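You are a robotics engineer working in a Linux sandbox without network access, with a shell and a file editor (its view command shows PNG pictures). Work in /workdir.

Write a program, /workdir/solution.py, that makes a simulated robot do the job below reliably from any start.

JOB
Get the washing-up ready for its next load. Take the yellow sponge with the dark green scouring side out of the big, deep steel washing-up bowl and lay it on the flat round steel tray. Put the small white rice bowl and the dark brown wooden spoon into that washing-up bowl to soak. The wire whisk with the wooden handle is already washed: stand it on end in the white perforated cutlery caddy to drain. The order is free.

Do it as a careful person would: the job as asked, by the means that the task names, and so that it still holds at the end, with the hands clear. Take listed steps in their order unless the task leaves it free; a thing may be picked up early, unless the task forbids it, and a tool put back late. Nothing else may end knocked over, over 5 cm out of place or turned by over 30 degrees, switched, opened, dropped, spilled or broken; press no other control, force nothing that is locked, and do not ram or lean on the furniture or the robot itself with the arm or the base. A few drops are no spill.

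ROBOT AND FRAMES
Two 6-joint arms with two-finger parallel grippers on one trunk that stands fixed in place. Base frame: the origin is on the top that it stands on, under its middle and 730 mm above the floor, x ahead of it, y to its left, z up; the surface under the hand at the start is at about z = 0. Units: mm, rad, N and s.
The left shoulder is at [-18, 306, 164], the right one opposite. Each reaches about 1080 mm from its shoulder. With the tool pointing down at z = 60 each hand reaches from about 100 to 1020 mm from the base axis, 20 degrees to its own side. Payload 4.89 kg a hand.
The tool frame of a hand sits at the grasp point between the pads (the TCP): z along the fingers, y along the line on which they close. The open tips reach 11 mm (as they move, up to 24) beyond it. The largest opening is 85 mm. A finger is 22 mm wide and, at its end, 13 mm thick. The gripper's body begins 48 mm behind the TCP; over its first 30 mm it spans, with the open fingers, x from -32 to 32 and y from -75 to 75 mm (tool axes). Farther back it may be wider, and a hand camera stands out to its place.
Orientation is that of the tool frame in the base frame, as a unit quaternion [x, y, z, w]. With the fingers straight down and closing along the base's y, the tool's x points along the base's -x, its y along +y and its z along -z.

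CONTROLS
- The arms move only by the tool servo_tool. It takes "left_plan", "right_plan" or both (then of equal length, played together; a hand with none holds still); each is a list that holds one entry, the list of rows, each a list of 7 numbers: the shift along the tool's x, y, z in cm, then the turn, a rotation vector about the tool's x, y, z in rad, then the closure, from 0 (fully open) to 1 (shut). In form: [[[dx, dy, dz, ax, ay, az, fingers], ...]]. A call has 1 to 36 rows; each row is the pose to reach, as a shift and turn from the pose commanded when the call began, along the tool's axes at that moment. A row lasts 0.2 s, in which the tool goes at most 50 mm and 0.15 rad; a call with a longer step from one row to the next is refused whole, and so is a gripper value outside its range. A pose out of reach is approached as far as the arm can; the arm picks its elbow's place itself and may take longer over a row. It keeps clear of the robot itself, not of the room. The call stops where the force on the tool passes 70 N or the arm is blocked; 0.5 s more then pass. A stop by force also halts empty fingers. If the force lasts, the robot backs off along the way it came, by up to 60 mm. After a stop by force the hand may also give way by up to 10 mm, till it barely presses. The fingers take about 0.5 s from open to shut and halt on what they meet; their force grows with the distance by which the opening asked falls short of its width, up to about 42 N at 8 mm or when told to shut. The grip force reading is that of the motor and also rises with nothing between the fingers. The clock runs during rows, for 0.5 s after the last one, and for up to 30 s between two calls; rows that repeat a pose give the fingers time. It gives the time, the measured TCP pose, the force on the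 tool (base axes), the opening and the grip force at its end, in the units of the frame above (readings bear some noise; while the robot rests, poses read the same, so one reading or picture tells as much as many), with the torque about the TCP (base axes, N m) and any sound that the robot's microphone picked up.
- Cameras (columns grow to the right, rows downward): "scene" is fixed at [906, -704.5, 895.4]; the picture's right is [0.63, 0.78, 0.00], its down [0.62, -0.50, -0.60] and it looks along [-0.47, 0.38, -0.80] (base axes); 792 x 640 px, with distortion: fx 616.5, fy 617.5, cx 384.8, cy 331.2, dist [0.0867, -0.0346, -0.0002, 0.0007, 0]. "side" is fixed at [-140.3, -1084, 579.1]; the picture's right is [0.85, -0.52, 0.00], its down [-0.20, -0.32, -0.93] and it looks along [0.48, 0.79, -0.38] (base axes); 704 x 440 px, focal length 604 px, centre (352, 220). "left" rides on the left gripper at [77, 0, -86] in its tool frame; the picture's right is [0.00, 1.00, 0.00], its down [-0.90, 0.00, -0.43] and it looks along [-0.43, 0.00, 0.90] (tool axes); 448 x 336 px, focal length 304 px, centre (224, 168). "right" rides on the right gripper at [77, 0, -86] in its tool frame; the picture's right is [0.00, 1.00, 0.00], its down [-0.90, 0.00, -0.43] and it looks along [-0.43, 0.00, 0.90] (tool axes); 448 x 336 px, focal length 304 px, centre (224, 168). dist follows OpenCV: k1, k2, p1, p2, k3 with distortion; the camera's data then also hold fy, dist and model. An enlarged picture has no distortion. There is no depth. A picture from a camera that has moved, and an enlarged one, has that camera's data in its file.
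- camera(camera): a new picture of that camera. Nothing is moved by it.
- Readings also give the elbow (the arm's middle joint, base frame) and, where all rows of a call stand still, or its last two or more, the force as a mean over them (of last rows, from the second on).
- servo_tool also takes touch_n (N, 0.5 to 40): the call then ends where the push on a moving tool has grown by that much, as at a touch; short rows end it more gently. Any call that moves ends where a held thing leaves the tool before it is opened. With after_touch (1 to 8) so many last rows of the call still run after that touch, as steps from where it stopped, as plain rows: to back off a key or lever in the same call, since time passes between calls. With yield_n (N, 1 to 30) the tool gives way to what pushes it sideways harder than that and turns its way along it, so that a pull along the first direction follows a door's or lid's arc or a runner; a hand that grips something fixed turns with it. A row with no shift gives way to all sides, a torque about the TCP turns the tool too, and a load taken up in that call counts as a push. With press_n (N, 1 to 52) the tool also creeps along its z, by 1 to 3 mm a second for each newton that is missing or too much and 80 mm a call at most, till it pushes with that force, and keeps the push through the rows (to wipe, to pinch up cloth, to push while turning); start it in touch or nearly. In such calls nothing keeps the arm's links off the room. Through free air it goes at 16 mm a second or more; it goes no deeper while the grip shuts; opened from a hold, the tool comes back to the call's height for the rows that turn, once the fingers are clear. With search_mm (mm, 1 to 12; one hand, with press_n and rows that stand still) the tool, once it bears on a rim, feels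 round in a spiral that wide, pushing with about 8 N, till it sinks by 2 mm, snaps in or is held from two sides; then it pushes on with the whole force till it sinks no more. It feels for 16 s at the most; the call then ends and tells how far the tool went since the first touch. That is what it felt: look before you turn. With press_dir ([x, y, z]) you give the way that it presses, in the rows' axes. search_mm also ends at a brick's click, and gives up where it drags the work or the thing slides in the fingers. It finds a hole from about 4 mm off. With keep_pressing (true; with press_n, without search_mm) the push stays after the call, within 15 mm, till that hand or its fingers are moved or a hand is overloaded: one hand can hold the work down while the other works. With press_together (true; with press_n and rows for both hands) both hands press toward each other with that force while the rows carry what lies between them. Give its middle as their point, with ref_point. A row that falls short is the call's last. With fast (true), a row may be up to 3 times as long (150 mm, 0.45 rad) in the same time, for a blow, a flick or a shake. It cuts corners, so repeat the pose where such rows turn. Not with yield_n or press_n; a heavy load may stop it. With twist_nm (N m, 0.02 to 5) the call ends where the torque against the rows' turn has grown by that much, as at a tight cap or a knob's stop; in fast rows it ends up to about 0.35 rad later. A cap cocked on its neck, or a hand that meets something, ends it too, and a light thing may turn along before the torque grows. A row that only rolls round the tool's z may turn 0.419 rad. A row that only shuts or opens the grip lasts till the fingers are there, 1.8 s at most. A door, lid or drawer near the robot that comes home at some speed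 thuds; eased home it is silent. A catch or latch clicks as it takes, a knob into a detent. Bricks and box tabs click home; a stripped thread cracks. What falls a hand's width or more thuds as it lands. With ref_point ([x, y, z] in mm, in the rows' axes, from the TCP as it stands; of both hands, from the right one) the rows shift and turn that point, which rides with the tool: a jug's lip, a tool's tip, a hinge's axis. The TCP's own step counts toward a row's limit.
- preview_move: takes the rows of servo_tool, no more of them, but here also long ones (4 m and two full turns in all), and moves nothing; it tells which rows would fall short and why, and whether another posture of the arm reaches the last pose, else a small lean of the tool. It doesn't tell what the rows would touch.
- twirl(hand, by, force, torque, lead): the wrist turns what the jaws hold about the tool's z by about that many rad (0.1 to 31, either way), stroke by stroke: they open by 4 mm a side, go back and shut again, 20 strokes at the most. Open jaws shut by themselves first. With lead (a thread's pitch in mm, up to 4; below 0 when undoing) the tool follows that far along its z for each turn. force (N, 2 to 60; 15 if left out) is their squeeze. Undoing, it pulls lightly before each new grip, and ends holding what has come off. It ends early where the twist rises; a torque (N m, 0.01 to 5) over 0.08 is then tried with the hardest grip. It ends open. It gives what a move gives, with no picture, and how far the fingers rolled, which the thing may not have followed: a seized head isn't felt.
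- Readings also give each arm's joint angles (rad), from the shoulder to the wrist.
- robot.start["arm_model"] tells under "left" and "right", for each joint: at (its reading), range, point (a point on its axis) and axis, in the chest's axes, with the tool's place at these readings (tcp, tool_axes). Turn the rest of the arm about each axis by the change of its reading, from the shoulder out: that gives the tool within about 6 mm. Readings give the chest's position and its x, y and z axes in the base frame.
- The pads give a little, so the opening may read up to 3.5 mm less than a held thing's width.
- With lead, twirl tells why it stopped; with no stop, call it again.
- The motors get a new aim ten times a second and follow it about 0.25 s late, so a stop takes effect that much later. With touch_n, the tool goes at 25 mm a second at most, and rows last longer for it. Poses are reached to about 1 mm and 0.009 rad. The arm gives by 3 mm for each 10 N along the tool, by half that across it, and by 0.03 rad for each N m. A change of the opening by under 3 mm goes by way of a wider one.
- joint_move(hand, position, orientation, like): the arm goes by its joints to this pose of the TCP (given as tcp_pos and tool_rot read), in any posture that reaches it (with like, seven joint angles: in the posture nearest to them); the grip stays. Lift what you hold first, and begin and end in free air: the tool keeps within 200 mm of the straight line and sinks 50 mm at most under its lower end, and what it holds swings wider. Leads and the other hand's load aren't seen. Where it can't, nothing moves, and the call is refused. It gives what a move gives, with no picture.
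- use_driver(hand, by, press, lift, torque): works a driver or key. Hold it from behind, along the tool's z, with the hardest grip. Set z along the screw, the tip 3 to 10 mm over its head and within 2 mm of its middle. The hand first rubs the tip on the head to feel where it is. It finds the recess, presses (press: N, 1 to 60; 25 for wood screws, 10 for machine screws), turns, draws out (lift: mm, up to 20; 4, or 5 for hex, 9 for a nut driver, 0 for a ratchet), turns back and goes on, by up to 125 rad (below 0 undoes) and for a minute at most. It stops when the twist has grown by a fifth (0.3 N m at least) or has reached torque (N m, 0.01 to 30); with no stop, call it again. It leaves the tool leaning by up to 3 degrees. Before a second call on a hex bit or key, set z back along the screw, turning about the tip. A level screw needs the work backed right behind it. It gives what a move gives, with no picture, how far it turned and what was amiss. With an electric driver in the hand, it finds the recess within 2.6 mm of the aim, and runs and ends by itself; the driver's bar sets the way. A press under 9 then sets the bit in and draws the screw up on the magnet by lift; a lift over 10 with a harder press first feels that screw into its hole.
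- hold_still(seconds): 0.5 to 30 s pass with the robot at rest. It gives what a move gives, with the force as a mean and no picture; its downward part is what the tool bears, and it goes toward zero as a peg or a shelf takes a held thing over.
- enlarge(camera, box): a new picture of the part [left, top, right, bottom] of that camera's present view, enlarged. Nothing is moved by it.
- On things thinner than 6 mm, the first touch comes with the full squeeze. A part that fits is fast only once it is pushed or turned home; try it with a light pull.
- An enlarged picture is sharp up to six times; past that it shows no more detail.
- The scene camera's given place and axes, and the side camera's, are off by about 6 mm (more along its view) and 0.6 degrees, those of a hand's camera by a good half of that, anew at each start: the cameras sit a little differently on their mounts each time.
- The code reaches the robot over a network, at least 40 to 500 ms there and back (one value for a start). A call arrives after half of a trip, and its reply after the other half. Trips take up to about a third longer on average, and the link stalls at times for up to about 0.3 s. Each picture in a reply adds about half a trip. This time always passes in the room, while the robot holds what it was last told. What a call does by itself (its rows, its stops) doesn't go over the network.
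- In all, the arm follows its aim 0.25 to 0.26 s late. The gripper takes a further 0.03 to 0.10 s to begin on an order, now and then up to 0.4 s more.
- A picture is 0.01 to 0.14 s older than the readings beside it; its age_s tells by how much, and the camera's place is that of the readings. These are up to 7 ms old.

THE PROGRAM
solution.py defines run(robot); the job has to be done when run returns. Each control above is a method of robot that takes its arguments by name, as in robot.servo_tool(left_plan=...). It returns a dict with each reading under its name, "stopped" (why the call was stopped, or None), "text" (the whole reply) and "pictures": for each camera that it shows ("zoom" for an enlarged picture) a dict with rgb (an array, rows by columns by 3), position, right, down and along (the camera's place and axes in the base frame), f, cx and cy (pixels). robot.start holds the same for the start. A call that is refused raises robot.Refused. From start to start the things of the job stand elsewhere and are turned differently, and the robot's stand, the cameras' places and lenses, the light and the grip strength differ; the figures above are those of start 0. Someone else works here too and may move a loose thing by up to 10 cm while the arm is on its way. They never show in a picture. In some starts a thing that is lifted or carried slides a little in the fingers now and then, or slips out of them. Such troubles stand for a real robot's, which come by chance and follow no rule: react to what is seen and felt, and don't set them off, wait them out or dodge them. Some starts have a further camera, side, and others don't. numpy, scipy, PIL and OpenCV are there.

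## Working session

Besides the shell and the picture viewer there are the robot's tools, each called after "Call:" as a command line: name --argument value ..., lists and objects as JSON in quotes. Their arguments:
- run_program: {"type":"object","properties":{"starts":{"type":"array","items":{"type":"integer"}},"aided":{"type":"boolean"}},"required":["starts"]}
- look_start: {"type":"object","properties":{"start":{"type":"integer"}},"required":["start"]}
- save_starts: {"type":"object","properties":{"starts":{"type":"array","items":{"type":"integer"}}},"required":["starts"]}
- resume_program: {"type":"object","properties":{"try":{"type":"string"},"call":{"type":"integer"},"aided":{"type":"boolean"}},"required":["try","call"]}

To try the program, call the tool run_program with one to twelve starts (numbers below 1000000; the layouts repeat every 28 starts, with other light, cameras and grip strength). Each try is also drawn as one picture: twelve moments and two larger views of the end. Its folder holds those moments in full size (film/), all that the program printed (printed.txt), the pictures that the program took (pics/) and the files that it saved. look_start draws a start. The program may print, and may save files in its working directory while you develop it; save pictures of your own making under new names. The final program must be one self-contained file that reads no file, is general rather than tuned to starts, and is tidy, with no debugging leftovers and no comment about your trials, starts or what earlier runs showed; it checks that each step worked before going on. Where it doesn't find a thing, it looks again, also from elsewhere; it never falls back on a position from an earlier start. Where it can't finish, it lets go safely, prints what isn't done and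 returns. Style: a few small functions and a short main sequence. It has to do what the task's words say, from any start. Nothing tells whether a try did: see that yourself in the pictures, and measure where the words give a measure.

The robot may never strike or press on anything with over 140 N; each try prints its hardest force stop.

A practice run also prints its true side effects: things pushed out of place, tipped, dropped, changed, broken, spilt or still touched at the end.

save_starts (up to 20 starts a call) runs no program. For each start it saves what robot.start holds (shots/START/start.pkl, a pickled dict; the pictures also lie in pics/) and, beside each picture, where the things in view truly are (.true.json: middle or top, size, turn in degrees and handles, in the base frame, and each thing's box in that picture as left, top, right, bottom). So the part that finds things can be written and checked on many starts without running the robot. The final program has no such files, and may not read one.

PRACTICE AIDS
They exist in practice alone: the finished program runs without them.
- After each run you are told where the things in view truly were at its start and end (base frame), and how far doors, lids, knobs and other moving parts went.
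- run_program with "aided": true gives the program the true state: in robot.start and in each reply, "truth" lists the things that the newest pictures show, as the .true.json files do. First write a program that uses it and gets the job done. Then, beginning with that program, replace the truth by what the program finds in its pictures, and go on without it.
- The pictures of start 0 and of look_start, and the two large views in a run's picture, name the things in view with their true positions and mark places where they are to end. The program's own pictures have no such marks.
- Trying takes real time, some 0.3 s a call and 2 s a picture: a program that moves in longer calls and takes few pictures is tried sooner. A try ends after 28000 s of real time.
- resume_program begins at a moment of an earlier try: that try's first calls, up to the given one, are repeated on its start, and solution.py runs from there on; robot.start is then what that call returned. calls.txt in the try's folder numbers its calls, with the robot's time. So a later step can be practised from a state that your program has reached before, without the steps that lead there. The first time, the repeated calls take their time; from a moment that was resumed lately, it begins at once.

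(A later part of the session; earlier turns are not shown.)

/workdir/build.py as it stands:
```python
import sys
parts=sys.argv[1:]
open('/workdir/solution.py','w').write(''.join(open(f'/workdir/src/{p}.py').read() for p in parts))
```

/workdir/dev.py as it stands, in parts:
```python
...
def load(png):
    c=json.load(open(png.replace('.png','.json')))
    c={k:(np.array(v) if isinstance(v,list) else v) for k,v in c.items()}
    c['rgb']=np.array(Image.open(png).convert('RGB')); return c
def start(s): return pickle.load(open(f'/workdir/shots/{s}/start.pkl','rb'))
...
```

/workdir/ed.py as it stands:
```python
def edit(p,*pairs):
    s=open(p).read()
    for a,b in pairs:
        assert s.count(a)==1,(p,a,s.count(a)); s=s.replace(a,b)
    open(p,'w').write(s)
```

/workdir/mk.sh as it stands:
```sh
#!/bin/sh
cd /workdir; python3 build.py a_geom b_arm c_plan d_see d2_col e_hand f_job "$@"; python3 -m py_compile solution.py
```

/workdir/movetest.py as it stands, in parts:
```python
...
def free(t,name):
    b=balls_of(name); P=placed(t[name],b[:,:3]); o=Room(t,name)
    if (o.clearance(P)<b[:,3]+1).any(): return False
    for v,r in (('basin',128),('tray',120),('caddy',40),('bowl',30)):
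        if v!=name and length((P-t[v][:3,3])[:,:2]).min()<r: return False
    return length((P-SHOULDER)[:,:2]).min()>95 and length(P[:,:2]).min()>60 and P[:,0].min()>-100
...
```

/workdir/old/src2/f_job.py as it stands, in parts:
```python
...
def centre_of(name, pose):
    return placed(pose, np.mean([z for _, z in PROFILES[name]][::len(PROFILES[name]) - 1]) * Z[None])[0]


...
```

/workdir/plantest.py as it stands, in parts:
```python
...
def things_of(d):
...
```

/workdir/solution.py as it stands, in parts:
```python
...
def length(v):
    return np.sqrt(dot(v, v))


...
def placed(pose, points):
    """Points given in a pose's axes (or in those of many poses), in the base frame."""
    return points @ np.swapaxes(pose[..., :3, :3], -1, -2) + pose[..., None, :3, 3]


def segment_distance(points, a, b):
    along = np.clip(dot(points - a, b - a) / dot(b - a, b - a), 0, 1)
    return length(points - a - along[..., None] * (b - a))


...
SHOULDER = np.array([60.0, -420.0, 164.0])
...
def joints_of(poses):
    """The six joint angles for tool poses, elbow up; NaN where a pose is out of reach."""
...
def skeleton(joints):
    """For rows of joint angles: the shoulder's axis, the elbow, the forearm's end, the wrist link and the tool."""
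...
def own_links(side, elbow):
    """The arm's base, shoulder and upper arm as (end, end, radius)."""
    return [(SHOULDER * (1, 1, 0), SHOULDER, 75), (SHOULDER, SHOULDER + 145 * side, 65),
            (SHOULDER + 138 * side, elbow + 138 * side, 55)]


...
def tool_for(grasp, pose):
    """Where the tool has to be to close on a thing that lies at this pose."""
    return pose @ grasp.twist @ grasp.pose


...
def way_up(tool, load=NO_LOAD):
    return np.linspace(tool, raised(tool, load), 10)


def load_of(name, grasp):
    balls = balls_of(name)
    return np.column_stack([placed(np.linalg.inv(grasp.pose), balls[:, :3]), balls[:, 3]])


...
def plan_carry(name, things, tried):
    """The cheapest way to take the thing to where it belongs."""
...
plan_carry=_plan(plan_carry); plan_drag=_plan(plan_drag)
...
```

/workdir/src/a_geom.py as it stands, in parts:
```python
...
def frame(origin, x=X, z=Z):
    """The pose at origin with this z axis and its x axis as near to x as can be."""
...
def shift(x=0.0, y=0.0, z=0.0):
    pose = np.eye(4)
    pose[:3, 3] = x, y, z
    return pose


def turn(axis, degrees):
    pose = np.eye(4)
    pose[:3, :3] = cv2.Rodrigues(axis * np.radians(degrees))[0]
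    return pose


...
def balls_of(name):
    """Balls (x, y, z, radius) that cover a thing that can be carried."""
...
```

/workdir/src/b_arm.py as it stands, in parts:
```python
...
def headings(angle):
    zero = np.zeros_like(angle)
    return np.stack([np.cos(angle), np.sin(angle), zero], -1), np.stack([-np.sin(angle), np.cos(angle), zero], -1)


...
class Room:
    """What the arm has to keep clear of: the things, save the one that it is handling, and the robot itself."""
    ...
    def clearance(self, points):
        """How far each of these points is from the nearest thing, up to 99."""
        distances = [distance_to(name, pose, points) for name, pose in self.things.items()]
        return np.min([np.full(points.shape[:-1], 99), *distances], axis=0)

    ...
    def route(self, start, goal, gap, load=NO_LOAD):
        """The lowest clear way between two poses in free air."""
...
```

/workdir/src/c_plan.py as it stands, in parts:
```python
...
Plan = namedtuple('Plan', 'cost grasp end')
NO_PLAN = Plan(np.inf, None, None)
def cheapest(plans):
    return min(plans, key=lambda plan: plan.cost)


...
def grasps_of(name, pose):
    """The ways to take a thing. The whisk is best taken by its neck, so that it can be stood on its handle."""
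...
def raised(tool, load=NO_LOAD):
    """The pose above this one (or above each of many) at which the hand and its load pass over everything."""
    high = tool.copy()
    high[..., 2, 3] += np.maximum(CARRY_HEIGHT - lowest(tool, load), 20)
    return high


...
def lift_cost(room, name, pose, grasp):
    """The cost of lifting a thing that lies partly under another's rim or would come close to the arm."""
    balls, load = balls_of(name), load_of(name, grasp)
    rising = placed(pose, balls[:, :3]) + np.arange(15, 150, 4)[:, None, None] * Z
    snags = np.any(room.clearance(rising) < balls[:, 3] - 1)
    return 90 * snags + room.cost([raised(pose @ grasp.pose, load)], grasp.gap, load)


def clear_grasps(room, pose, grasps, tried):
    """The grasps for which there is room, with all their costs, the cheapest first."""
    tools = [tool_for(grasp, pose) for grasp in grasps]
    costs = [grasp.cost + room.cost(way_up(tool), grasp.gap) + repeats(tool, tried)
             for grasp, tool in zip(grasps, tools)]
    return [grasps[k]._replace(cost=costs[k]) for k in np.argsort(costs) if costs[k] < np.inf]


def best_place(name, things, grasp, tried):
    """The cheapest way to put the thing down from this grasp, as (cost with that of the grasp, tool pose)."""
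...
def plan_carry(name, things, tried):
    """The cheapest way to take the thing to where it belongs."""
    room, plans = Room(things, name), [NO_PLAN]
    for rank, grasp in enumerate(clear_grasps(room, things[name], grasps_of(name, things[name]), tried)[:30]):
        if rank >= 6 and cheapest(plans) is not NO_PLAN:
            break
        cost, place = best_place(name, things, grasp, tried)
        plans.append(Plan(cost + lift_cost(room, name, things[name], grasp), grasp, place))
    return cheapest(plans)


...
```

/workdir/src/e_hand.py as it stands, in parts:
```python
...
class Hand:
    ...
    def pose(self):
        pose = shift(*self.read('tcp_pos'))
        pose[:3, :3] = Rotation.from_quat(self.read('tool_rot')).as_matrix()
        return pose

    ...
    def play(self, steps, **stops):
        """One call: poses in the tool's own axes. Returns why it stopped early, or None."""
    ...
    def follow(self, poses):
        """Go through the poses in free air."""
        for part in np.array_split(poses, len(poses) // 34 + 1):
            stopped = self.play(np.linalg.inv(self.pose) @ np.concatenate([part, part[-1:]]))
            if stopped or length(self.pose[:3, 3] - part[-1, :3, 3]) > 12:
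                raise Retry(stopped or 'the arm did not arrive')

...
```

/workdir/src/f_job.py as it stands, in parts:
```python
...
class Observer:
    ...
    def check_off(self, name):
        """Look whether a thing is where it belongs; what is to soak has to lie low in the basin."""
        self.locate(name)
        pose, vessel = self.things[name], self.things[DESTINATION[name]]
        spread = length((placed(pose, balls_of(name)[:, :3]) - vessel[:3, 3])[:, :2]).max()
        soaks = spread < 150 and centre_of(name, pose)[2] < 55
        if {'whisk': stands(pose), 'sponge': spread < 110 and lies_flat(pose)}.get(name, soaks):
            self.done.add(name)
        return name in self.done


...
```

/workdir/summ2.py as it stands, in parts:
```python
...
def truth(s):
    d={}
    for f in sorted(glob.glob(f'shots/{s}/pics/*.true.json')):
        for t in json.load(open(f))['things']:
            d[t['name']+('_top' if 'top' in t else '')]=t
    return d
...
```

View /tmp/m.png

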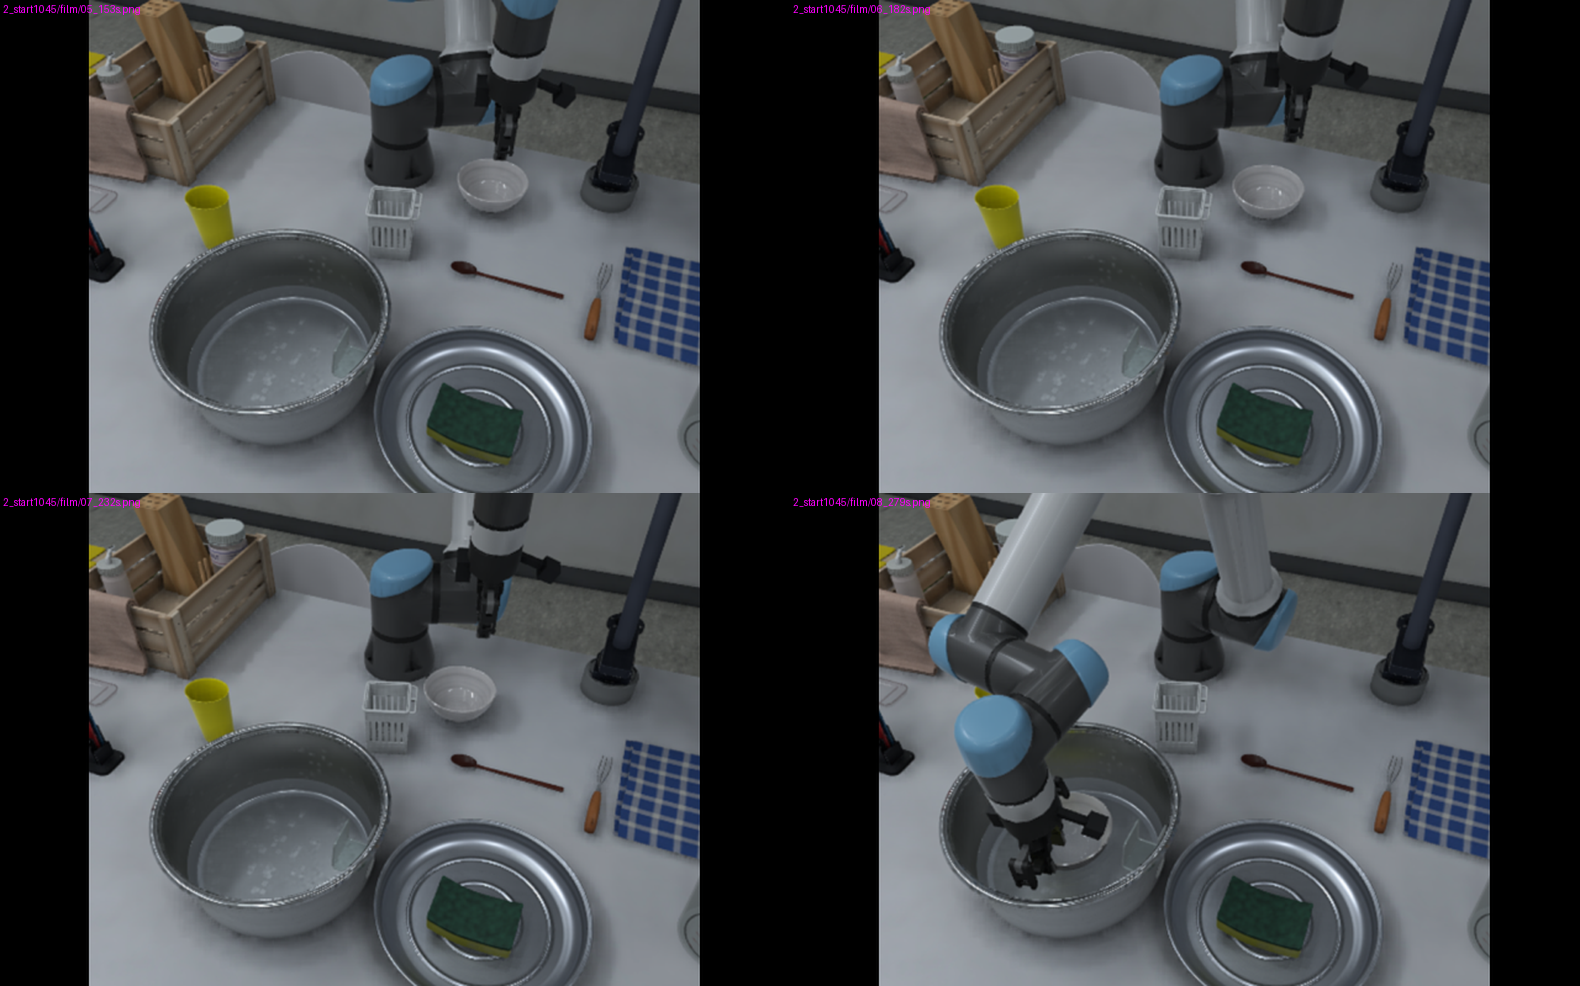

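```bash
cd /workdir && export OMP_NUM_THREADS=1 OPENBLAS_NUM_THREADS=1 && ./mk.sh && cat > t11.py <<'EOF'
import json, numpy as np, solution as S
from solution import *
L=[json.loads(l) for l in open('runs/052_start1045/looks.jsonl')]
for pic in (19,22,25):
    things={k:np.array(v) for k,v in L[pic-1]['things'].items()}
    plan=plan_carry('bowl',things,[])
    g=plan.grasp; tool=tool_for(g,things['bowl']); load=load_of('bowl',g)
    print(pic,'bowl',things['bowl'][:3,3].round(),'tool',tool[:3,3].round(),'z',tool[:3,2].round(2),plan.cost)
    way=way_up(tool,load)
    j=joints_of(way); side,elbow,end,link,t=skeleton(j)
    for k in range(10):
        pts=placed(way[k],load[:,:3])
        d=[(segment_distance(pts,a,b)-load[:,3]).min() for a,b,r in own_links(side[k],elbow[k])]
        rel=pts-SHOULDER
        al=rel@side[k]; rad=length(rel-al[:,None]*side[k])
        m=rad.argmin()
        print('  z',way[k][2,3].round(),'pan',np.degrees(j[k,0]).round(),'lift',np.degrees(j[k,1]).round(),'dist to axes',np.round(d),'min radial',rad[m].round()-4,'at along',al[m].round())
EOF
python3 t11.py; python3 - <<'EOF'
import pickle
s=pickle.load(open('/workdir/shots/0/start.pkl','rb'))
print(s['arm_model']['right'])
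EOF
```

```text
19 bowl [ 108. -212.    0.] tool [ 169. -196.   59.] z [-0.17 -0.04 -0.98] 38.16024870595101
  z 59.0 pan 29.0 lift -22.0 dist to axes [145. 128. 128.] min radial 128.0 at along 151.0
  z 77.0 pan 29.0 lift -25.0 dist to axes [145. 113. 114.] min radial 113.0 at along 151.0
  z 96.0 pan 29.0 lift -28.0 dist to axes [145. 100. 101.] min radial 100.0 at along 151.0
  z 115.0 pan 29.0 lift -30.0 dist to axes [145.  89.  89.] min radial 89.0 at along 151.0
  z 133.0 pan 29.0 lift -31.0 dist to axes [145.  80.  81.] min radial 80.0 at along 151.0
  z 152.0 pan 29.0 lift -33.0 dist to axes [145.  75.  76.] min radial 75.0 at along 151.0
  z 171.0 pan 29.0 lift -34.0 dist to axes [145.  74.  75.] min radial 74.0 at along 151.0
  z 189.0 pan 29.0 lift -34.0 dist to axes [147.  78.  79.] min radial 78.0 at along 151.0
  z 208.0 pan 29.0 lift -35.0 dist to axes [151.  84.  85.] min radial 84.0 at along 152.0
  z 227.0 pan 29.0 lift -35.0 dist to axes [157.  91.  92.] min radial 91.0 at along 152.0
22 bowl [ 136. -232.    0.] tool [ 197. -216.   59.] z [-0.17 -0.04 -0.98] 37.967638924895674
  z 59.0 pan 22.0 lift -22.0 dist to axes [134. 126. 127.] min radial 126.0 at along 151.0
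  z 77.0 pan 22.0 lift -25.0 dist to axes [134. 112. 112.] min radial 111.0 at along 151.0
  z 96.0 pan 22.0 lift -28.0 dist to axes [134.  98.  99.] min radial 98.0 at along 151.0
  z 115.0 pan 22.0 lift -30.0 dist to axes [134.  87.  87.] min radial 87.0 at along 151.0
  z 133.0 pan 22.0 lift -31.0 dist to axes [134.  78.  79.] min radial 78.0 at along 151.0
  z 152.0 pan 22.0 lift -33.0 dist to axes [134.  73.  74.] min radial 73.0 at along 151.0
  z 171.0 pan 22.0 lift -34.0 dist to axes [134.  72.  73.] min radial 72.0 at along 151.0
  z 189.0 pan 22.0 lift -34.0 dist to axes [136.  76.  76.] min radial 75.0 at along 151.0
  z 208.0 pan 22.0 lift -35.0 dist to axes [141.  82.  82.] min radial 82.0 at along 150.0
  z 227.0 pan 22.0 lift -35.0 dist to axes [147.  89.  90.] min radial 89.0 at along 150.0
25 bowl [ 174. -258.    0.] tool [ 229. -226.   59.] z [-0.15 -0.09 -0.98] 38.07787012480815
  z 59.0 pan 19.0 lift -18.0 dist to axes [129. 139. 141.] min radial 139.0 at along 116.0
  z 77.0 pan 19.0 lift -21.0 dist to axes [129. 126. 128.] min radial 126.0 at along 116.0
  z 96.0 pan 19.0 lift -24.0 dist to axes [129. 114. 116.] min radial 114.0 at along 116.0
  z 115.0 pan 19.0 lift -26.0 dist to axes [129. 105. 107.] min radial 105.0 at along 116.0
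  z 133.0 pan 19.0 lift -27.0 dist to axes [129.  97. 100.] min radial 97.0 at along 116.0
  z 152.0 pan 19.0 lift -29.0 dist to axes [129.  93.  96.] min radial 93.0 at along 116.0
  z 171.0 pan 19.0 lift -30.0 dist to axes [129.  93.  95.] min radial 93.0 at along 116.0
  z 189.0 pan 19.0 lift -31.0 dist to axes [131.  96.  98.] min radial 96.0 at along 116.0
  z 208.0 pan 19.0 lift -31.0 dist to axes [136. 102. 104.] min radial 102.0 at along 116.0
  z 227.0 pan 19.0 lift -32.0 dist to axes [142. 108. 110.] min radial 108.0 at along 116.0
{'at': [-0.75136, -0.24592, 0.0, 1.56853, 1.32418, 1.57167, -0.75206], 'range': [[-2.96706, 2.96706], [-1.65806, 1.95477], [0.0, 0.0], [0.03491, 2.86234], [-1.15192, 4.76475], [-2.96706, 2.96706], [-3.05433, 3.05433]], 'point': [[60.0, -420.0, 0.0], [154.2, -319.2, 0.0], [154.2, -319.2, 0.0], [-10.9, -344.2, 412.2], [266.8, -603.6, 508.6], [353.5, -510.8, 508.6], [426.6, -579.3, 408.8]], 'axis': [[0.0, 0.0, 1.0], [0.6827, 0.7307, 0.0], [0.0, 0.0, 0.0], [0.6827, 0.7307, 0.0], [-0.6827, -0.7307, 0.0], [-0.7307, 0.6826, -0.0016], [0.0005, -0.0018, -1.0]], 'slides': [False, False, False, False, False, False, False], 'tcp': [426.7, -579.5, 266.7], 'tool_axes': [[-1.0, -0.0006, -0.0005], [-0.0006, 1.0, -0.0018], [0.0005, -0.0018, -1.0]]}
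```

```bash
cd /workdir && cat plantest.py; echo ------; cat movetest.py; echo ------; cat bplan.py; nproc
```

```text
import sys,time,numpy as np
from dev import truth
exec(''.join(open(f'/workdir/src/{f}.py').read() for f in ('a_geom','b_arm','c_plan')))
def things_of(d):
    t={}
    def c(n): return np.array(d[n].get('centre',d[n].get('top')),float)
    t['basin']=shift(*(c('steel washing bowl_top')[:2]+[0,20]))
    t['tray']=shift(*c('round steel tray_top')[:2])
    if 'cutlery caddy_top' in d: t['caddy']=shift(*c('cutlery caddy_top')[:2])@turn(Z,d['cutlery caddy_top']['yaw'])
    else: t['caddy']=shift(*c('cutlery caddy')[:2])@turn(Z,d['cutlery caddy']['yaw'])@shift(-5)
    t['bowl']=shift(*c('rice bowl')[:2])
    for k,n,L,z in (('spoon','wooden eating spoon',200,3),('whisk','wire egg whisk',178,8.5)):
        a=np.radians(d[n]['yaw']);u=np.array([np.cos(a),np.sin(a),0])
        t[k]=frame(np.r_[c(n)[:2],z]-u*L/2,Z,u)
    t['sponge']=shift(*c('scouring sponge')[:2],41)
    t['jug']=shift(*t['basin'][:3,3]+(-102,615,0))
    t["cup"]=shift(*t["basin"][:3,3]+(-195,-243,0))
    return t
def clutter_free(d,poses,gap,load):
    best=(999,'')
    b=np.vstack([load,hand_balls(gap)]); P=placed(poses,b[:,:3])
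    for n,t in d.items():
        if any(k in n for k in('washing','tray','caddy','rice','spoon','whisk','scouring')) or 'centre' not in t or 'size' not in t: continue
        T=shift(*t['centre'])@turn(Z,t['yaw']); q=np.abs((P-T[:3,3])@T[:3,:3])-np.array(t['size'])/2
        if t['size'][2]<15: continue
        best=min(best,(int((length(np.maximum(q,0))-b[:,3]).min()),n))
    return best
def test(t,d=None):
    out=[]
    for name in DESTINATION:
        t0=time.time(); pre=''
        cost=awkwardness(Room(t,name),name,t[name],[])
        if name in HALF_THICKNESS and cost>45:
            c2,g2,end=plan_drag(name,t,[]); pre=f'[{cost:.0f} DRAG {c2:.0f}'
            if c2<cost:
                new=end@np.linalg.inv(g2.pose); pre+=f' sk{np.degrees(np.arcsin(g2.twist[2,1])):.0f} z{g2.pose[2,3]:.0f} {(end-tool_for(g2,t[name]))[:2,3].round()} a{np.degrees(np.arccos(min(1,new[:3,2]@t[name][:3,2]))):.0f}'; t[name]=new
            pre+='] '
        cost,g,pl=plan_carry(name,t,[])
        if g is None: out.append(pre+f'NONE {name}'); continue
        o=Room(t,name); tool=t[name]@g.pose; load=load_of(name,g); gap=g.gap
        f=o.margins(way_up(tool),gap,NO_LOAD).min(); cl=''
        try:
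            r=o.route(raised(tool,load),raised(pl,load),gap,load)
            if d:
                cl=clutter_free(d,np.concatenate([straight(tool,r[0],10),r,straight(r[-1],pl,10)]),gap,load); cl=cl if cl[0]<40 else ''
            r=len(r)
        except Retry: r='NOROUTE'
        out.append(pre+f"{name[:3]} c{cost:.0f} g{g.cost:.0f} t{np.degrees(np.arccos(-tool[2,2])):.0f} f{f:.0f}|f{o.margins(pl,gap,NO_LOAD).min():.0f} r{r} {time.time()-t0:.0f}s{cl}")
        t[name]=pl@np.linalg.inv(g.pose)
        if name=='sponge': t[name]=shift(*t['tray'][:2,3],19)@turn(X,-90)
        if name=='spoon':
            m=placed(t[name],np.array([[0,0,100.]]))[0]; u=unit(t[name][:3,2]*(1,1,0)); t[name]=frame(np.r_[m[:2],6]-100*u,Z,u)
    return out
LIMIT=140
def one(s): return f'{s} '+' ; '.join(test(things_of(truth(s)),truth(s)))
if __name__=='__main__':
    from multiprocessing import Pool
    with Pool(2) as p:
        for l in p.imap(one,map(int,sys.argv[1:]) if sys.argv[1:] else range(28)): print(l,flush=True)
------
from plantest import *
def free(t,name):
    b=balls_of(name); P=placed(t[name],b[:,:3]); o=Room(t,name)
    if (o.clearance(P)<b[:,3]+1).any(): return False
    for v,r in (('basin',128),('tray',120),('caddy',40),('bowl',30)):
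        if v!=name and length((P-t[v][:3,3])[:,:2]).min()<r: return False
    return length((P-SHOULDER)[:,:2]).min()>95 and length(P[:,:2]).min()>60 and P[:,0].min()>-100
def one(a):
    s,name,seed=a; rng=np.random.default_rng([s,seed,len(name),ord(name[0])]); t0=things_of(truth(s))
    t0['sponge']=shift(*t0['tray'][:2,3],19)@turn(X,-90)
    if name!='spoon': t0['spoon']=shift(*t0['basin'][:2,3],5)@frame((-100,28,0),Z,X)
    if name=='whisk': t0['bowl']=shift(*t0['basin'][:2,3],5)@shift(0,-18)
    for _ in range(100):
        t=dict(t0); c=placed(t[name],balls_of(name)[:,:3]).mean(0); an=rng.uniform(0,6.283); d=rng.uniform(55,100)*np.array([np.cos(an),np.sin(an),0])
        t[name]=shift(*c+d)@turn(Z,rng.uniform(-20,20))@shift(*-c)@t[name]
        if free(t,name): break
    out=f'{s} {name} {(c+d)[:2].round()} dir {np.degrees(np.arctan2(*t[name][1::-1,2])):.0f}:'
    for attempt in range(3):
        cost=awkwardness(Room(t,name),name,t[name],[])
        if name in HALF_THICKNESS and cost>45+4*attempt**2:
            c2,g2,end=plan_drag(name,t,[]); out+=f' [{cost:.0f} drag {c2:.0f}]'
            if c2<cost: t[name]=end@np.linalg.inv(g2.pose); continue
        break
    cost,g,pl=plan_carry(name,t,[])
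    if g is None: return out+' NONE'
    load=load_of(name,g)
    try: Room(t,name).route(raised(t[name]@g.pose,load),raised(pl,load),g.gap,load)
    except Retry: return out+' NOROUTE'
    try: Room(t,None).route(frame((300,-300,230),-X,-Z),raised(t[name]@g.pose),g.gap)
    except Retry: return out+' NOROUTE-TO'
    return out+f' c{cost:.0f} g{g.cost:.0f}'+(' POOR' if g.cost>100 else '')
if __name__=='__main__':
    from multiprocessing import Pool
    with Pool(2) as p:
        for l in p.imap(one,[(s,n,k) for k in range(int(sys.argv[1]),int(sys.argv[2])) for s in (list(map(int,sys.argv[3:])) or range(28)) for n in ('spoon','whisk')]): print(l,flush=True)
------
from plantest import *
import json
def known(run,k=-1):
    return {n:np.array(v) for n,v in json.loads(open(f'runs/{run}/looks.jsonl').readlines()[k])['things'].items()}
if __name__=='__main__':
  t=known('027_start5'); print({k:v[:3,3].round().tolist() for k,v in t.items()})
  o=Room(t,'bowl'); names=['table','fore','mast1']+list(o.things)+['base','sh','up','m1','m2','m3']
  for a in range(0,360,15):
    r=[]
    for lean in (2,10,22,35):
        for spin in (0,180):
            tool=t['bowl']@turn(Z, a) @ shift(61, 0, 47) @ turn(Y, lean) @ frame(np.zeros(3), Y, -Z) @ turn(Z, spin)@ shift(z=-12)
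            m=o.margins(way_up(tool),36,NO_LOAD).min(axis=0); j=joints_of(way_up(tool))
            bad=np.nonzero(~((j>JOINT_LOW)&(j<JOINT_HIGH)).all(axis=0))[0]
            r.append(f'j{bad.tolist()}' if m.min()==-99 else f'{names[m.argmin()][:5]}{m.min():.0f}')
    print(a,r)
2
```

```bash
cd /workdir && export OMP_NUM_THREADS=1 OPENBLAS_NUM_THREADS=1 && cp -r src old/src11b && cat > bowltest.py <<'EOF'
from plantest import *
from movetest import free
def housing(poses,load):
    side=skeleton(joints_of(poses))[0][:,None]
    return (segment_distance(placed(poses,load[:,:3]),SHOULDER,SHOULDER+145*side)-load[:,3]).min()
def one(a):
    s,k=a; rng=np.random.default_rng([s,k,7]); t0=things_of(truth(s))
    t0['sponge']=shift(*t0['tray'][:2,3],19)@turn(X,-90)
    t0['spoon']=shift(*t0['basin'][:2,3],5)@frame((-100,28,0),Z,X)
    for _ in range(100):
        t=dict(t0); an=rng.uniform(0,6.283); d=rng.uniform(40,100)*np.array([np.cos(an),np.sin(an),0])*(k>0)
        t['bowl']=shift(*d)@t['bowl']
        if k==0 or free(t,'bowl'): break
    out=f"{s} {k} {t['bowl'][:2,3].round()}"
    cost,g,pl=plan_carry('bowl',t,[])
    if g is None: return out+' NONE'
    load=load_of('bowl',g); tool=t['bowl']@g.pose
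    try: r=Room(t,'bowl').route(raised(tool,load),raised(pl,load),g.gap,load)
    except Retry: return out+' NOROUTE'
    try: Room(t,None).route(frame((300,-300,230),-X,-Z),raised(tool),g.gap)
    except Retry: return out+' NOROUTE-TO'
    h1,h2=housing(way_up(tool,load),load),housing(r,load)
    return out+f' c{cost:.0f} g{g.cost:.0f} up{h1:.0f} route{h2:.0f}'+(' CLOSE' if min(h1,h2)<86 else '')
if __name__=='__main__':
    from multiprocessing import Pool
    with Pool(2) as p:
        for l in p.imap(one,[(s,k) for k in range(6) for s in range(28)]): print(l,flush=True)
EOF
time python3 bowltest.py > /tmp/bowl_before.txt; grep -cE "CLOSE" /tmp/bowl_before.txt; grep -E "CLOSE|NO" /tmp/bowl_before.txt
```

```text
16
1 0 [ 130. -232.] c47 g0 up83 route99 CLOSE
4 0 [  76. -248.] c46 g0 up77 route94 CLOSE
7 0 [  19. -241.] c47 g0 up75 route92 CLOSE
5 1 [  52. -255.] c45 g0 up81 route97 CLOSE
21 1 [ 145. -242.] c47 g0 up85 route101 CLOSE
5 2 [  75. -240.] c46 g0 up85 route101 CLOSE
25 2 [ -24. -242.] c47 g0 up78 route94 CLOSE
1 3 [ 177. -299.] c45 g0 up85 route101 CLOSE
19 3 [  57. -237.] c46 g0 up84 route100 CLOSE
26 3 [ 165. -294.] c45 g0 up78 route95 CLOSE
7 4 [ -24. -283.] c45 g0 up77 route94 CLOSE
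10 4 [ 181. -281.] c46 g0 up82 route98 CLOSE
21 4 [ 147. -272.] c46 g0 up82 route98 CLOSE
25 4 [ -25. -235.] c47 g0 up86 route102 CLOSE
27 4 [  50. -246.] c47 g0 up73 route90 CLOSE
9 5 [  81. -208.] c48 g0 up82 route98 CLOSE
real	2m17.020s
user	4m16.121s
sys	0m12.958s
```

```bash
cd /workdir && export OMP_NUM_THREADS=1 OPENBLAS_NUM_THREADS=1 && python3 - <<'EOF'
from ed import edit
edit('src/c_plan.py',
('''    balls, load = balls_of(name), load_of(name, grasp)
    rising = placed(pose, balls[:, :3]) + np.arange(15, 150, 4)[:, None, None] * Z
    snags = np.any(room.clearance(rising) < balls[:, 3] - 1)
    return 90 * snags + room.cost([raised(pose @ grasp.pose, load)], grasp.gap, load)
''','''    balls, load, tool = balls_of(name), load_of(name, grasp), pose @ grasp.pose
    rising = placed(pose, balls[:, :3]) + np.arange(15, 170, 4)[:, None, None] * Z
    snags = np.any(room.clearance(rising) < balls[:, 3] - 1)
    side = headings(joints_of(tool)[0])[1]
    from_shoulder = (segment_distance(rising, SHOULDER, SHOULDER + 145 * side) - balls[:, 3]).min()
    return 90 * snags + np.interp(from_shoulder, (75, 95), (200, 0)) + room.cost([raised(tool, load)], grasp.gap, load)
'''))
edit('src/e_hand.py',
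('''        """Go through the poses in free air."""
        for part in np.array_split(poses, len(poses) // 34 + 1):
            stopped = self.play(np.linalg.inv(self.pose) @ np.concatenate([part, part[-1:]]))
            if stopped or length(self.pose[:3, 3] - part[-1, :3, 3]) > 12:
''','''        """Go through the poses in free air, and make up for a near miss."""
        for part in np.array_split(poses, len(poses) // 34 + 1):
            stopped = self.play(np.linalg.inv(self.pose) @ np.concatenate([part, part[-1:]]))
            if not stopped and 12 < length((self.pose - part[-1])[:3, 3]) < 40:
                stopped = self.play(np.linalg.inv(self.pose) @ part[[-1, -1]])
            if stopped or length((self.pose - part[-1])[:3, 3]) > 12:
'''))
edit('src/f_job.py',
('''        spread = length((placed(pose, balls_of(name)[:, :3]) - vessel[:3, 3])[:, :2]).max()
        soaks = spread < 150 and centre_of(name, pose)[2] < 55
''','''        spread = length((placed(pose, balls_of(name)[:, :3]) - vessel[:3, 3])[:, :2]).max()
        centre = centre_of(name, pose) - vessel[:3, 3]
        soaks = length(centre[:2]) < 118 and centre[2] < 55
'''))
EOF
time python3 bowltest.py > /tmp/bowl_after.txt; grep -cE "CLOSE" /tmp/bowl_after.txt; grep -E "CLOSE|NO" /tmp/bowl_after.txt; echo; diff /tmp/bowl_before.txt /tmp/bowl_after.txt | grep '^>' 
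```

```text
16
1 0 [ 130. -232.] c167 g0 up83 route99 CLOSE
4 0 [  76. -248.] c231 g0 up77 route94 CLOSE
7 0 [  19. -241.] c245 g0 up75 route92 CLOSE
5 1 [  52. -255.] c187 g0 up81 route97 CLOSE
21 1 [ 145. -242.] c152 g0 up85 route101 CLOSE
5 2 [  75. -240.] c147 g0 up85 route101 CLOSE
25 2 [ -24. -242.] c221 g0 up78 route94 CLOSE
1 3 [ 177. -299.] c144 g0 up85 route101 CLOSE
19 3 [  57. -237.] c163 g0 up84 route100 CLOSE
26 3 [ 165. -294.] c213 g0 up78 route95 CLOSE
7 4 [ -24. -283.] c225 g0 up77 route94 CLOSE
10 4 [ 181. -281.] c177 g0 up82 route98 CLOSE
21 4 [ 147. -272.] c176 g0 up82 route98 CLOSE
25 4 [ -25. -235.] c143 g0 up86 route102 CLOSE
27 4 [  50. -246.] c247 g0 up73 route90 CLOSE
9 5 [  81. -208.] c182 g0 up82 route98 CLOSE

> 1 0 [ 130. -232.] c167 g0 up83 route99 CLOSE
> 2 0 [ 100. -242.] c82 g0 up92 route107
> 4 0 [  76. -248.] c231 g0 up77 route94 CLOSE
> 5 0 [  40. -192.] c106 g0 up89 route105
> 7 0 [  19. -241.] c245 g0 up75 route92 CLOSE
> 25 0 [  33. -213.] c62 g0 up94 route109
> 5 1 [  52. -255.] c187 g0 up81 route97 CLOSE
> 6 1 [ 141. -253.] c61 g0 up94 route109
> 18 1 [   6. -211.] c49 g0 up95 route110
> 21 1 [ 145. -242.] c152 g0 up85 route101 CLOSE
> 22 1 [  -1. -263.] c111 g0 up89 route104
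> 25 1 [ 119. -219.] c105 g0 up89 route105
> 0 2 [  55. -233.] c132 g0 up87 route103
> 5 2 [  75. -240.] c147 g0 up85 route101 CLOSE
> 9 2 [ 112. -246.] c65 g0 up93 route108
> 14 2 [ 116. -240.] c82 g0 up92 route107
> 15 2 [  82. -203.] c119 g0 up88 route104
> 18 2 [  61. -197.] c119 g0 up88 route104
> 20 2 [ 152. -270.] c124 g0 up87 route103
> 25 2 [ -24. -242.] c221 g0 up78 route94 CLOSE
> 26 2 [ 105. -213.] c125 g0 up87 route103
> 1 3 [ 177. -299.] c144 g0 up85 route101 CLOSE
> 2 3 [  39. -189.] c70 g0 up93 route108
> 3 3 [  11. -262.] c124 g0 up87 route103
> 19 3 [  57. -237.] c163 g0 up84 route100 CLOSE
> 26 3 [ 165. -294.] c213 g0 up78 route95 CLOSE
> 7 4 [ -24. -283.] c225 g0 up77 route94 CLOSE
> 10 4 [ 181. -281.] c177 g0 up82 route98 CLOSE
> 14 4 [ 135. -248.] c56 g0 up94 route109
> 19 4 [  84. -228.] c100 g0 up90 route105
> 21 4 [ 147. -272.] c176 g0 up82 route98 CLOSE
> 24 4 [ 122. -218.] c86 g0 up91 route107
> 25 4 [ -25. -235.] c143 g0 up86 route102 CLOSE
> 27 4 [  50. -246.] c247 g0 up73 route90 CLOSE
> 9 5 [  81. -208.] c182 g0 up82 route98 CLOSE
> 14 5 [ 146. -236.] c92 g0 up91 route106
real	2m15.287s
user	4m13.727s
sys	0m13.759s
```

```bash
cd /workdir && export OMP_NUM_THREADS=1 OPENBLAS_NUM_THREADS=1 && python3 - <<'EOF'
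from ed import edit
edit('src/c_plan.py',
('''    room, plans = Room(things, name), [NO_PLAN]
    for rank, grasp in enumerate(clear_grasps(room, things[name], grasps_of(name, things[name]), tried)[:30]):
        if rank >= 6 and cheapest(plans) is not NO_PLAN:
            break
        cost, place = best_place(name, things, grasp, tried)
        plans.append(Plan(cost + lift_cost(room, name, things[name], grasp), grasp, place))
    return cheapest(plans)
''','''    room, pose, plans = Room(things, name), things[name], [NO_PLAN]
    grasps = [grasp._replace(cost=grasp.cost + lift_cost(room, name, pose, grasp))
              for grasp in clear_grasps(room, pose, grasps_of(name, pose), tried)]
    for rank, grasp in enumerate(sorted(grasps, key=lambda grasp: grasp.cost)[:30]):
        if rank >= 6 and cheapest(plans) is not NO_PLAN:
            break
        cost, place = best_place(name, things, grasp, tried)
        plans.append(Plan(cost, grasp, place))
    return cheapest(plans)
'''))
EOF
time python3 bowltest.py > /tmp/bowl_after.txt; grep -cE "CLOSE" /tmp/bowl_after.txt; grep -E "CLOSE|NO" /tmp/bowl_after.txt; echo; diff /tmp/bowl_before.txt /tmp/bowl_after.txt | grep '^>' 
```

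```text
0

> 1 0 [ 130. -232.] c45 g0 up115 route129
> 2 0 [ 100. -242.] c44 g0 up109 route123
> 3 0 [  52. -181.] c46 g0 up131 route144
> 4 0 [  76. -248.] c44 g0 up99 route114
> 5 0 [  40. -192.] c44 g0 up151 route163
> 6 0 [ 132. -210.] c48 g0 up128 route141
> 7 0 [  19. -241.] c43 g0 up110 route124
> 8 0 [ 130. -239.] c42 g0 up121 route134
> 10 0 [ 227. -324.] c44 g0 up115 route129
> 12 0 [ -24. -172.] c44 g0 up189 route212
> 14 0 [  98. -183.] c48 g0 up129 route142
> 19 0 [  11. -211.] c44 g0 up138 route151
> 20 0 [  80. -211.] c43 g0 up137 route150
> 22 0 [  -5. -169.] c43 g0 up186 route210
> 25 0 [  33. -213.] c44 g0 up134 route147
> 26 0 [ 172. -222.] c46 g0 up131 route143
> 1 1 [ 173. -235.] c46 g0 up121 route134
> 2 1 [ 178. -233.] c46 g0 up126 route139
> 4 1 [ 100. -187.] c48 g0 up126 route139
> 5 1 [  52. -255.] c150 g12 up97 route112
> 6 1 [ 141. -253.] c44 g0 up113 route127
> 8 1 [  62. -174.] c47 g0 up128 route141
> 12 1 [  -6. -209.] c44 g0 up144 route156
> 13 1 [ 123. -212.] c46 g0 up122 route135
> 18 1 [   6. -211.] c44 g0 up139 route151
> 20 1 [  11. -214.] c44 g0 up135 route148
> 21 1 [ 145. -242.] c45 g0 up114 route128
> 22 1 [  -1. -263.] c50 g5 up96 route111
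> 25 1 [ 119. -219.] c45 g0 up122 route136
> 27 1 [ 105. -204.] c47 g0 up121 route135
> 0 2 [  55. -233.] c45 g0 up112 route126
> 2 2 [  73. -191.] c47 g0 up124 route138
> 3 2 [  11. -223.] c43 g0 up127 route140
> 4 2 [   6. -207.] c45 g0 up143 route156
> 5 2 [  75. -240.] c43 g0 up108 route122
> 7 2 [  30. -173.] c48 g0 up125 route138
> 9 2 [ 112. -246.] c43 g0 up108 route122
> 11 2 [ 141. -218.] c46 g0 up125 route138
> 14 2 [ 116. -240.] c44 g0 up115 route129
> 15 2 [  82. -203.] c47 g0 up124 route138
> 18 2 [  61. -197.] c46 g0 up127 route140
> 19 2 [ -34. -198.] c44 g0 up167 route191
> 20 2 [ 152. -270.] c43 g0 up103 route117
> 22 2 [  52. -171.] c48 g0 up129 route142
> 25 2 [ -24. -242.] c44 g0 up121 route135
> 26 2 [ 105. -213.] c46 g0 up122 route135
> 0 3 [  79. -229.] c45 g0 up119 route132
> 1 3 [ 177. -299.] c52 g9 up94 route109
> 2 3 [  39. -189.] c43 g0 up160 route171
> 3 3 [  11. -262.] c81 g37 up93 route109
> 4 3 [ 168. -235.] c46 g0 up126 route139
> 7 3 [ -22. -214.] c45 g0 up143 route156
> 8 3 [  48. -202.] c42 g0 up145 route157
> 11 3 [ 108. -229.] c43 g0 up125 route138
> 13 3 [ 149. -216.] c47 g0 up121 route134
> 18 3 [  23. -188.] c44 g0 up160 route171
> 19 3 [  57. -237.] c43 g0 up109 route123
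> 20 3 [ 157. -228.] c46 g0 up125 route139
> 21 3 [  99. -194.] c47 g0 up129 route142
> 25 3 [ -12. -190.] c43 g0 up167 route187
> 26 3 [ 165. -294.] c151 g13 up95 route110
> 0 4 [  67. -190.] c48 g0 up124 route138
> 2 4 [ 178. -230.] c46 g0 up128 route141
> 4 4 [ 138. -214.] c47 g0 up127 route140
> 7 4 [ -24. -283.] c138 g94 up86 route102
> 10 4 [ 181. -281.] c43 g0 up111 route125
> 11 4 [   4. -201.] c43 g0 up153 route164
> 14 4 [ 135. -248.] c44 g0 up115 route128
> 19 4 [  84. -228.] c43 g0 up121 route134
> 20 4 [  37. -177.] c47 g0 up134 route146
> 21 4 [ 147. -272.] c44 g0 up98 route113
> 23 4 [ 103. -190.] c49 g0 up124 route137
> 24 4 [ 122. -218.] c47 g0 up124 route137
> 25 4 [ -25. -235.] c44 g0 up128 route141
> 26 4 [ 106. -231.] c43 g0 up122 route136
> 27 4 [  50. -246.] c44 g0 up100 route114
> 2 5 [ 175. -221.] c46 g0 up133 route146
> 3 5 [  -8. -223.] c43 g0 up130 route143
> 4 5 [ 147. -223.] c46 g0 up124 route137
> 6 5 [  69. -215.] c45 g0 up131 route144
> 7 5 [  16. -172.] c44 g0 up176 route195
> 8 5 [  74. -226.] c42 g0 up121 route135
> 9 5 [  81. -208.] c46 g0 up119 route132
> 10 5 [ 205. -288.] c45 g0 up115 route128
> 11 5 [   2. -181.] c43 g0 up173 route184
> 12 5 [ -25. -249.] c44 g0 up115 route129
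> 13 5 [ 139. -218.] c46 g0 up124 route137
> 14 5 [ 146. -236.] c46 g0 up120 route133
> 23 5 [  77. -190.] c48 g0 up126 route140
> 24 5 [   4. -200.] c45 g0 up154 route166
> 25 5 [  -5. -192.] c43 g0 up163 route174
> 26 5 [ 204. -271.] c46 g0 up117 route131
> 27 5 [   2. -207.] c45 g0 up143 route156
real	2m31.386s
user	4m45.033s
sys	0m13.908s
```

```bash
cd /workdir && export OMP_NUM_THREADS=1 OPENBLAS_NUM_THREADS=1 && python3 - <<'EOF'
from ed import edit
edit('src/c_plan.py',
('''        if rank >= 6 and cheapest(plans) is not NO_PLAN:
''','''        if rank >= 6 and cheapest(plans).cost < grasp.cost + 60:
'''))
EOF
time python3 plantest.py > /tmp/plan_after.txt; cat /tmp/plan_after.txt | cut -c1-260
```

```text
0 spo c15 g0 t0 f24|f26 r14 0s ; spo c71 g18 t24 f37|f17 r11 1s ; bow c52 g0 t10 f50|f12 r33 2s ; whi c67 g29 t45 f8|f8 r25 0s
1 spo c14 g0 t0 f24|f27 r19 0s ; spo c50 g8 t12 f39|f25 r17 1s ; bow c48 g0 t10 f59|f12 r18 2s ; whi c92 g31 t38 f7|f5 r32 0s
2 spo c16 g0 t0 f24|f27 r18 0s ; spo c45 g2 t0 f34|f24 r14 1s ; bow c46 g0 t10 f30|f12 r20 2s ; whi c43 g0 t45 f24|f6 r31 0s
3 spo c16 g0 t0 f24|f26 r18 0s ; spo c68 g18 t24 f28|f17 r13 1s ; bow c51 g0 t10 f32|f12 r19 2s ; [150 DRAG 15 sk0 z64 [-13. -53.] a0] whi c117 g5 t38 f19|f3 r23 5s(33, 'measuring jug')
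4 spo c13 g0 t0 f40|f22 r22 0s ; [inf DRAG 169 sk0 z203 [47. 29.] a0] spo c59 g8 t12 f20|f19 r14 14s ; bow c48 g0 t10 f29|f12 r21 2s ; whi c39 g3 t45 f15|f8 r22 0s
5 spo c14 g0 t0 f24|f27 r19 0s ; spo c44 g2 t0 f38|f24 r14 1s ; bow c50 g0 t10 f21|f12 r22 2s ; [89 DRAG 65 sk20 z123 [-53.   2.] a0] whi c35 g0 t45 f29|f8 r31 6s
6 spo c12 g0 t0 f24|f27 r22 0s ; spo c46 g2 t0 f24|f24 r14 2s ; bow c51 g0 t10 f64|f12 r19 2s ; whi c61 g22 t45 f8|f6 r21 0s
7 spo c14 g0 t0 f24|f27 r19 0s ; spo c42 g2 t0 f38|f24 r11 2s ; bow c51 g0 t10 f37|f12 r23 2s ; [207 DRAG 12 sk0 z82 [-4. -1.] a40] whi c34 g0 t45 f19|f8 r24 5s
8 spo c17 g0 t0 f24|f22 r18 0s ; spo c44 g2 t0 f38|f24 r17 2s ; bow c44 g0 t10 f31|f12 r19 2s ; [166 DRAG 16 sk0 z64 [-55.  -3.] a0] whi c70 g6 t38 f17|f5 r20 6s
9 spo c14 g0 t0 f24|f27 r19 0s ; spo c45 g2 t0 f19|f24 r14 1s ; bow c51 g0 t10 f67|f12 r16 2s ; whi c72 g6 t38 f16|f5 r22 0s
10 spo c14 g0 t0 f24|f27 r19 0s ; spo c45 g2 t0 f38|f24 r14 2s ; bow c47 g0 t10 f44|f12 r13 2s ; [151 DRAG 61 sk0 z5 [-17. 189.] a0] whi c62 g13 t45 f11|f8 r30 5s(32, 'plastic cup')
11 spo c13 g0 t0 f24|f27 r19 0s ; spo c48 g2 t0 f15|f15 r17 2s ; bow c51 g0 t10 f29|f12 r18 2s ; [150 DRAG 20 sk0 z64 [-71.  -4.] a40] whi c68 g0 t45 f29|f6 r22 5s
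12 spo c16 g0 t0 f24|f20 r18 0s ; spo c45 g2 t0 f38|f24 r14 2s ; bow c47 g0 t10 f49|f12 r34 2s ; [155 DRAG 27 sk0 z28 [-100.   46.] a0] whi c36 g0 t45 f29|f8 r20 6s
13 spo c14 g0 t0 f24|f27 r19 0s ; [inf DRAG 64 sk0 z5 [167.  64.] a40] spo c44 g2 t0 f33|f24 r10 14s ; bow c50 g0 t10 f54|f12 r15 2s ; whi c97 g33 t38 f6|f5 r28 0s
14 spo c15 g0 t0 f24|f27 r18 0s ; spo c59 g8 t12 f19|f19 r12 1s ; bow c52 g0 t10 f55|f12 r34 2s ; whi c45 g0 t45 f23|f6 r22 0s
15 spo c15 g0 t0 f24|f25 r18 0s ; spo c50 g3 t0 f14|f15 r13 2s ; bow c51 g0 t10 f67|f12 r30 2s ; [190 DRAG 30 sk0 z100 [-27.  48.] a0] whi c76 g14 t38 f12|f5 r21 6s
16 spo c14 g0 t0 f24|f27 r19 0s ; spo c47 g2 t0 f15|f15 r16 2s ; bow c51 g0 t10 f67|f12 r17 2s ; whi c60 g24 t45 f8|f8 r23 0s
17 spo c14 g0 t0 f24|f27 r19 0s ; [inf DRAG 149 sk0 z19 [ 5. 55.] a0] spo c197 g155 t36 f4|f21 r20 15s ; bow c50 g0 t10 f67|f12 r30 2s ; whi c37 g3 t45 f15|f8 r25 0s
18 spo c15 g0 t0 f24|f25 r19 0s ; spo c66 g18 t12 f22|f25 r15 1s ; bow c50 g0 t10 f25|f12 r30 2s ; whi c96 g34 t38 f7|f5 r32 0s
19 spo c15 g0 t0 f24|f27 r19 0s ; spo c45 g2 t0 f18|f24 r14 2s ; bow c50 g0 t10 f59|f12 r23 2s ; whi c31 g0 t45 f19|f8 r21 0s
20 spo c14 g0 t0 f24|f27 r19 0s ; spo c44 g2 t0 f38|f24 r16 2s ; bow c46 g0 t10 f42|f12 r21 2s ; whi c33 g0 t45 f29|f8 r22 0s
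21 spo c13 g0 t0 f24|f18 r25 0s ; spo c45 g2 t0 f19|f24 r11 2s ; bow c51 g0 t10 f67|f12 r18 2s ; [150 DRAG 10 sk0 z64 [ 26. -49.] a0] whi c44 g0 t45 f24|f8 r53 5s
22 spo c16 g0 t0 f24|f27 r18 0s ; spo c64 g21 t24 f14|f35 r13 1s ; bow c47 g0 t10 f44|f12 r28 2s ; whi c89 g29 t38 f7|f5 r20 0s
23 spo c13 g0 t0 f24|f27 r19 0s ; spo c46 g2 t0 f38|f24 r14 2s ; bow c53 g0 t10 f39|f12 r20 2s ; [161 DRAG 11 sk0 z64 [-54.  12.] a0] whi c36 g0 t45 f21|f8 r31 5s
24 spo c14 g0 t0 f24|f27 r18 0s ; spo c65 g21 t0 f8|f24 r14 1s ; bow c53 g0 t10 f39|f12 r35 2s ; whi c65 g30 t45 f9|f8 r35 0s(33, 'measuring jug')
25 spo c14 g0 t0 f24|f19 r22 0s ; spo c45 g2 t0 f26|f24 r17 2s ; bow c46 g0 t10 f51|f12 r23 2s ; whi c34 g0 t45 f29|f8 r34 0s
26 spo c15 g0 t0 f24|f27 r19 0s ; spo c45 g2 t0 f33|f24 r17 1s ; bow c49 g0 t10 f67|f12 r15 2s ; whi c53 g18 t45 f9|f8 r37 0s
27 spo c12 g0 t0 f40|f27 r22 0s ; spo c45 g2 t0 f29|f24 r15 2s ; bow c52 g0 t10 f32|f12 r19 2s ; [150 DRAG 10 sk0 z64 [19. 52.] a0] whi c36 g0 t45 f29|f8 r23 5s
real	1m50.244s
user	3m30.003s
sys	0m2.407s
```

```bash
cd /workdir && ./mk.sh shim_log
```

```text
(no output)
```

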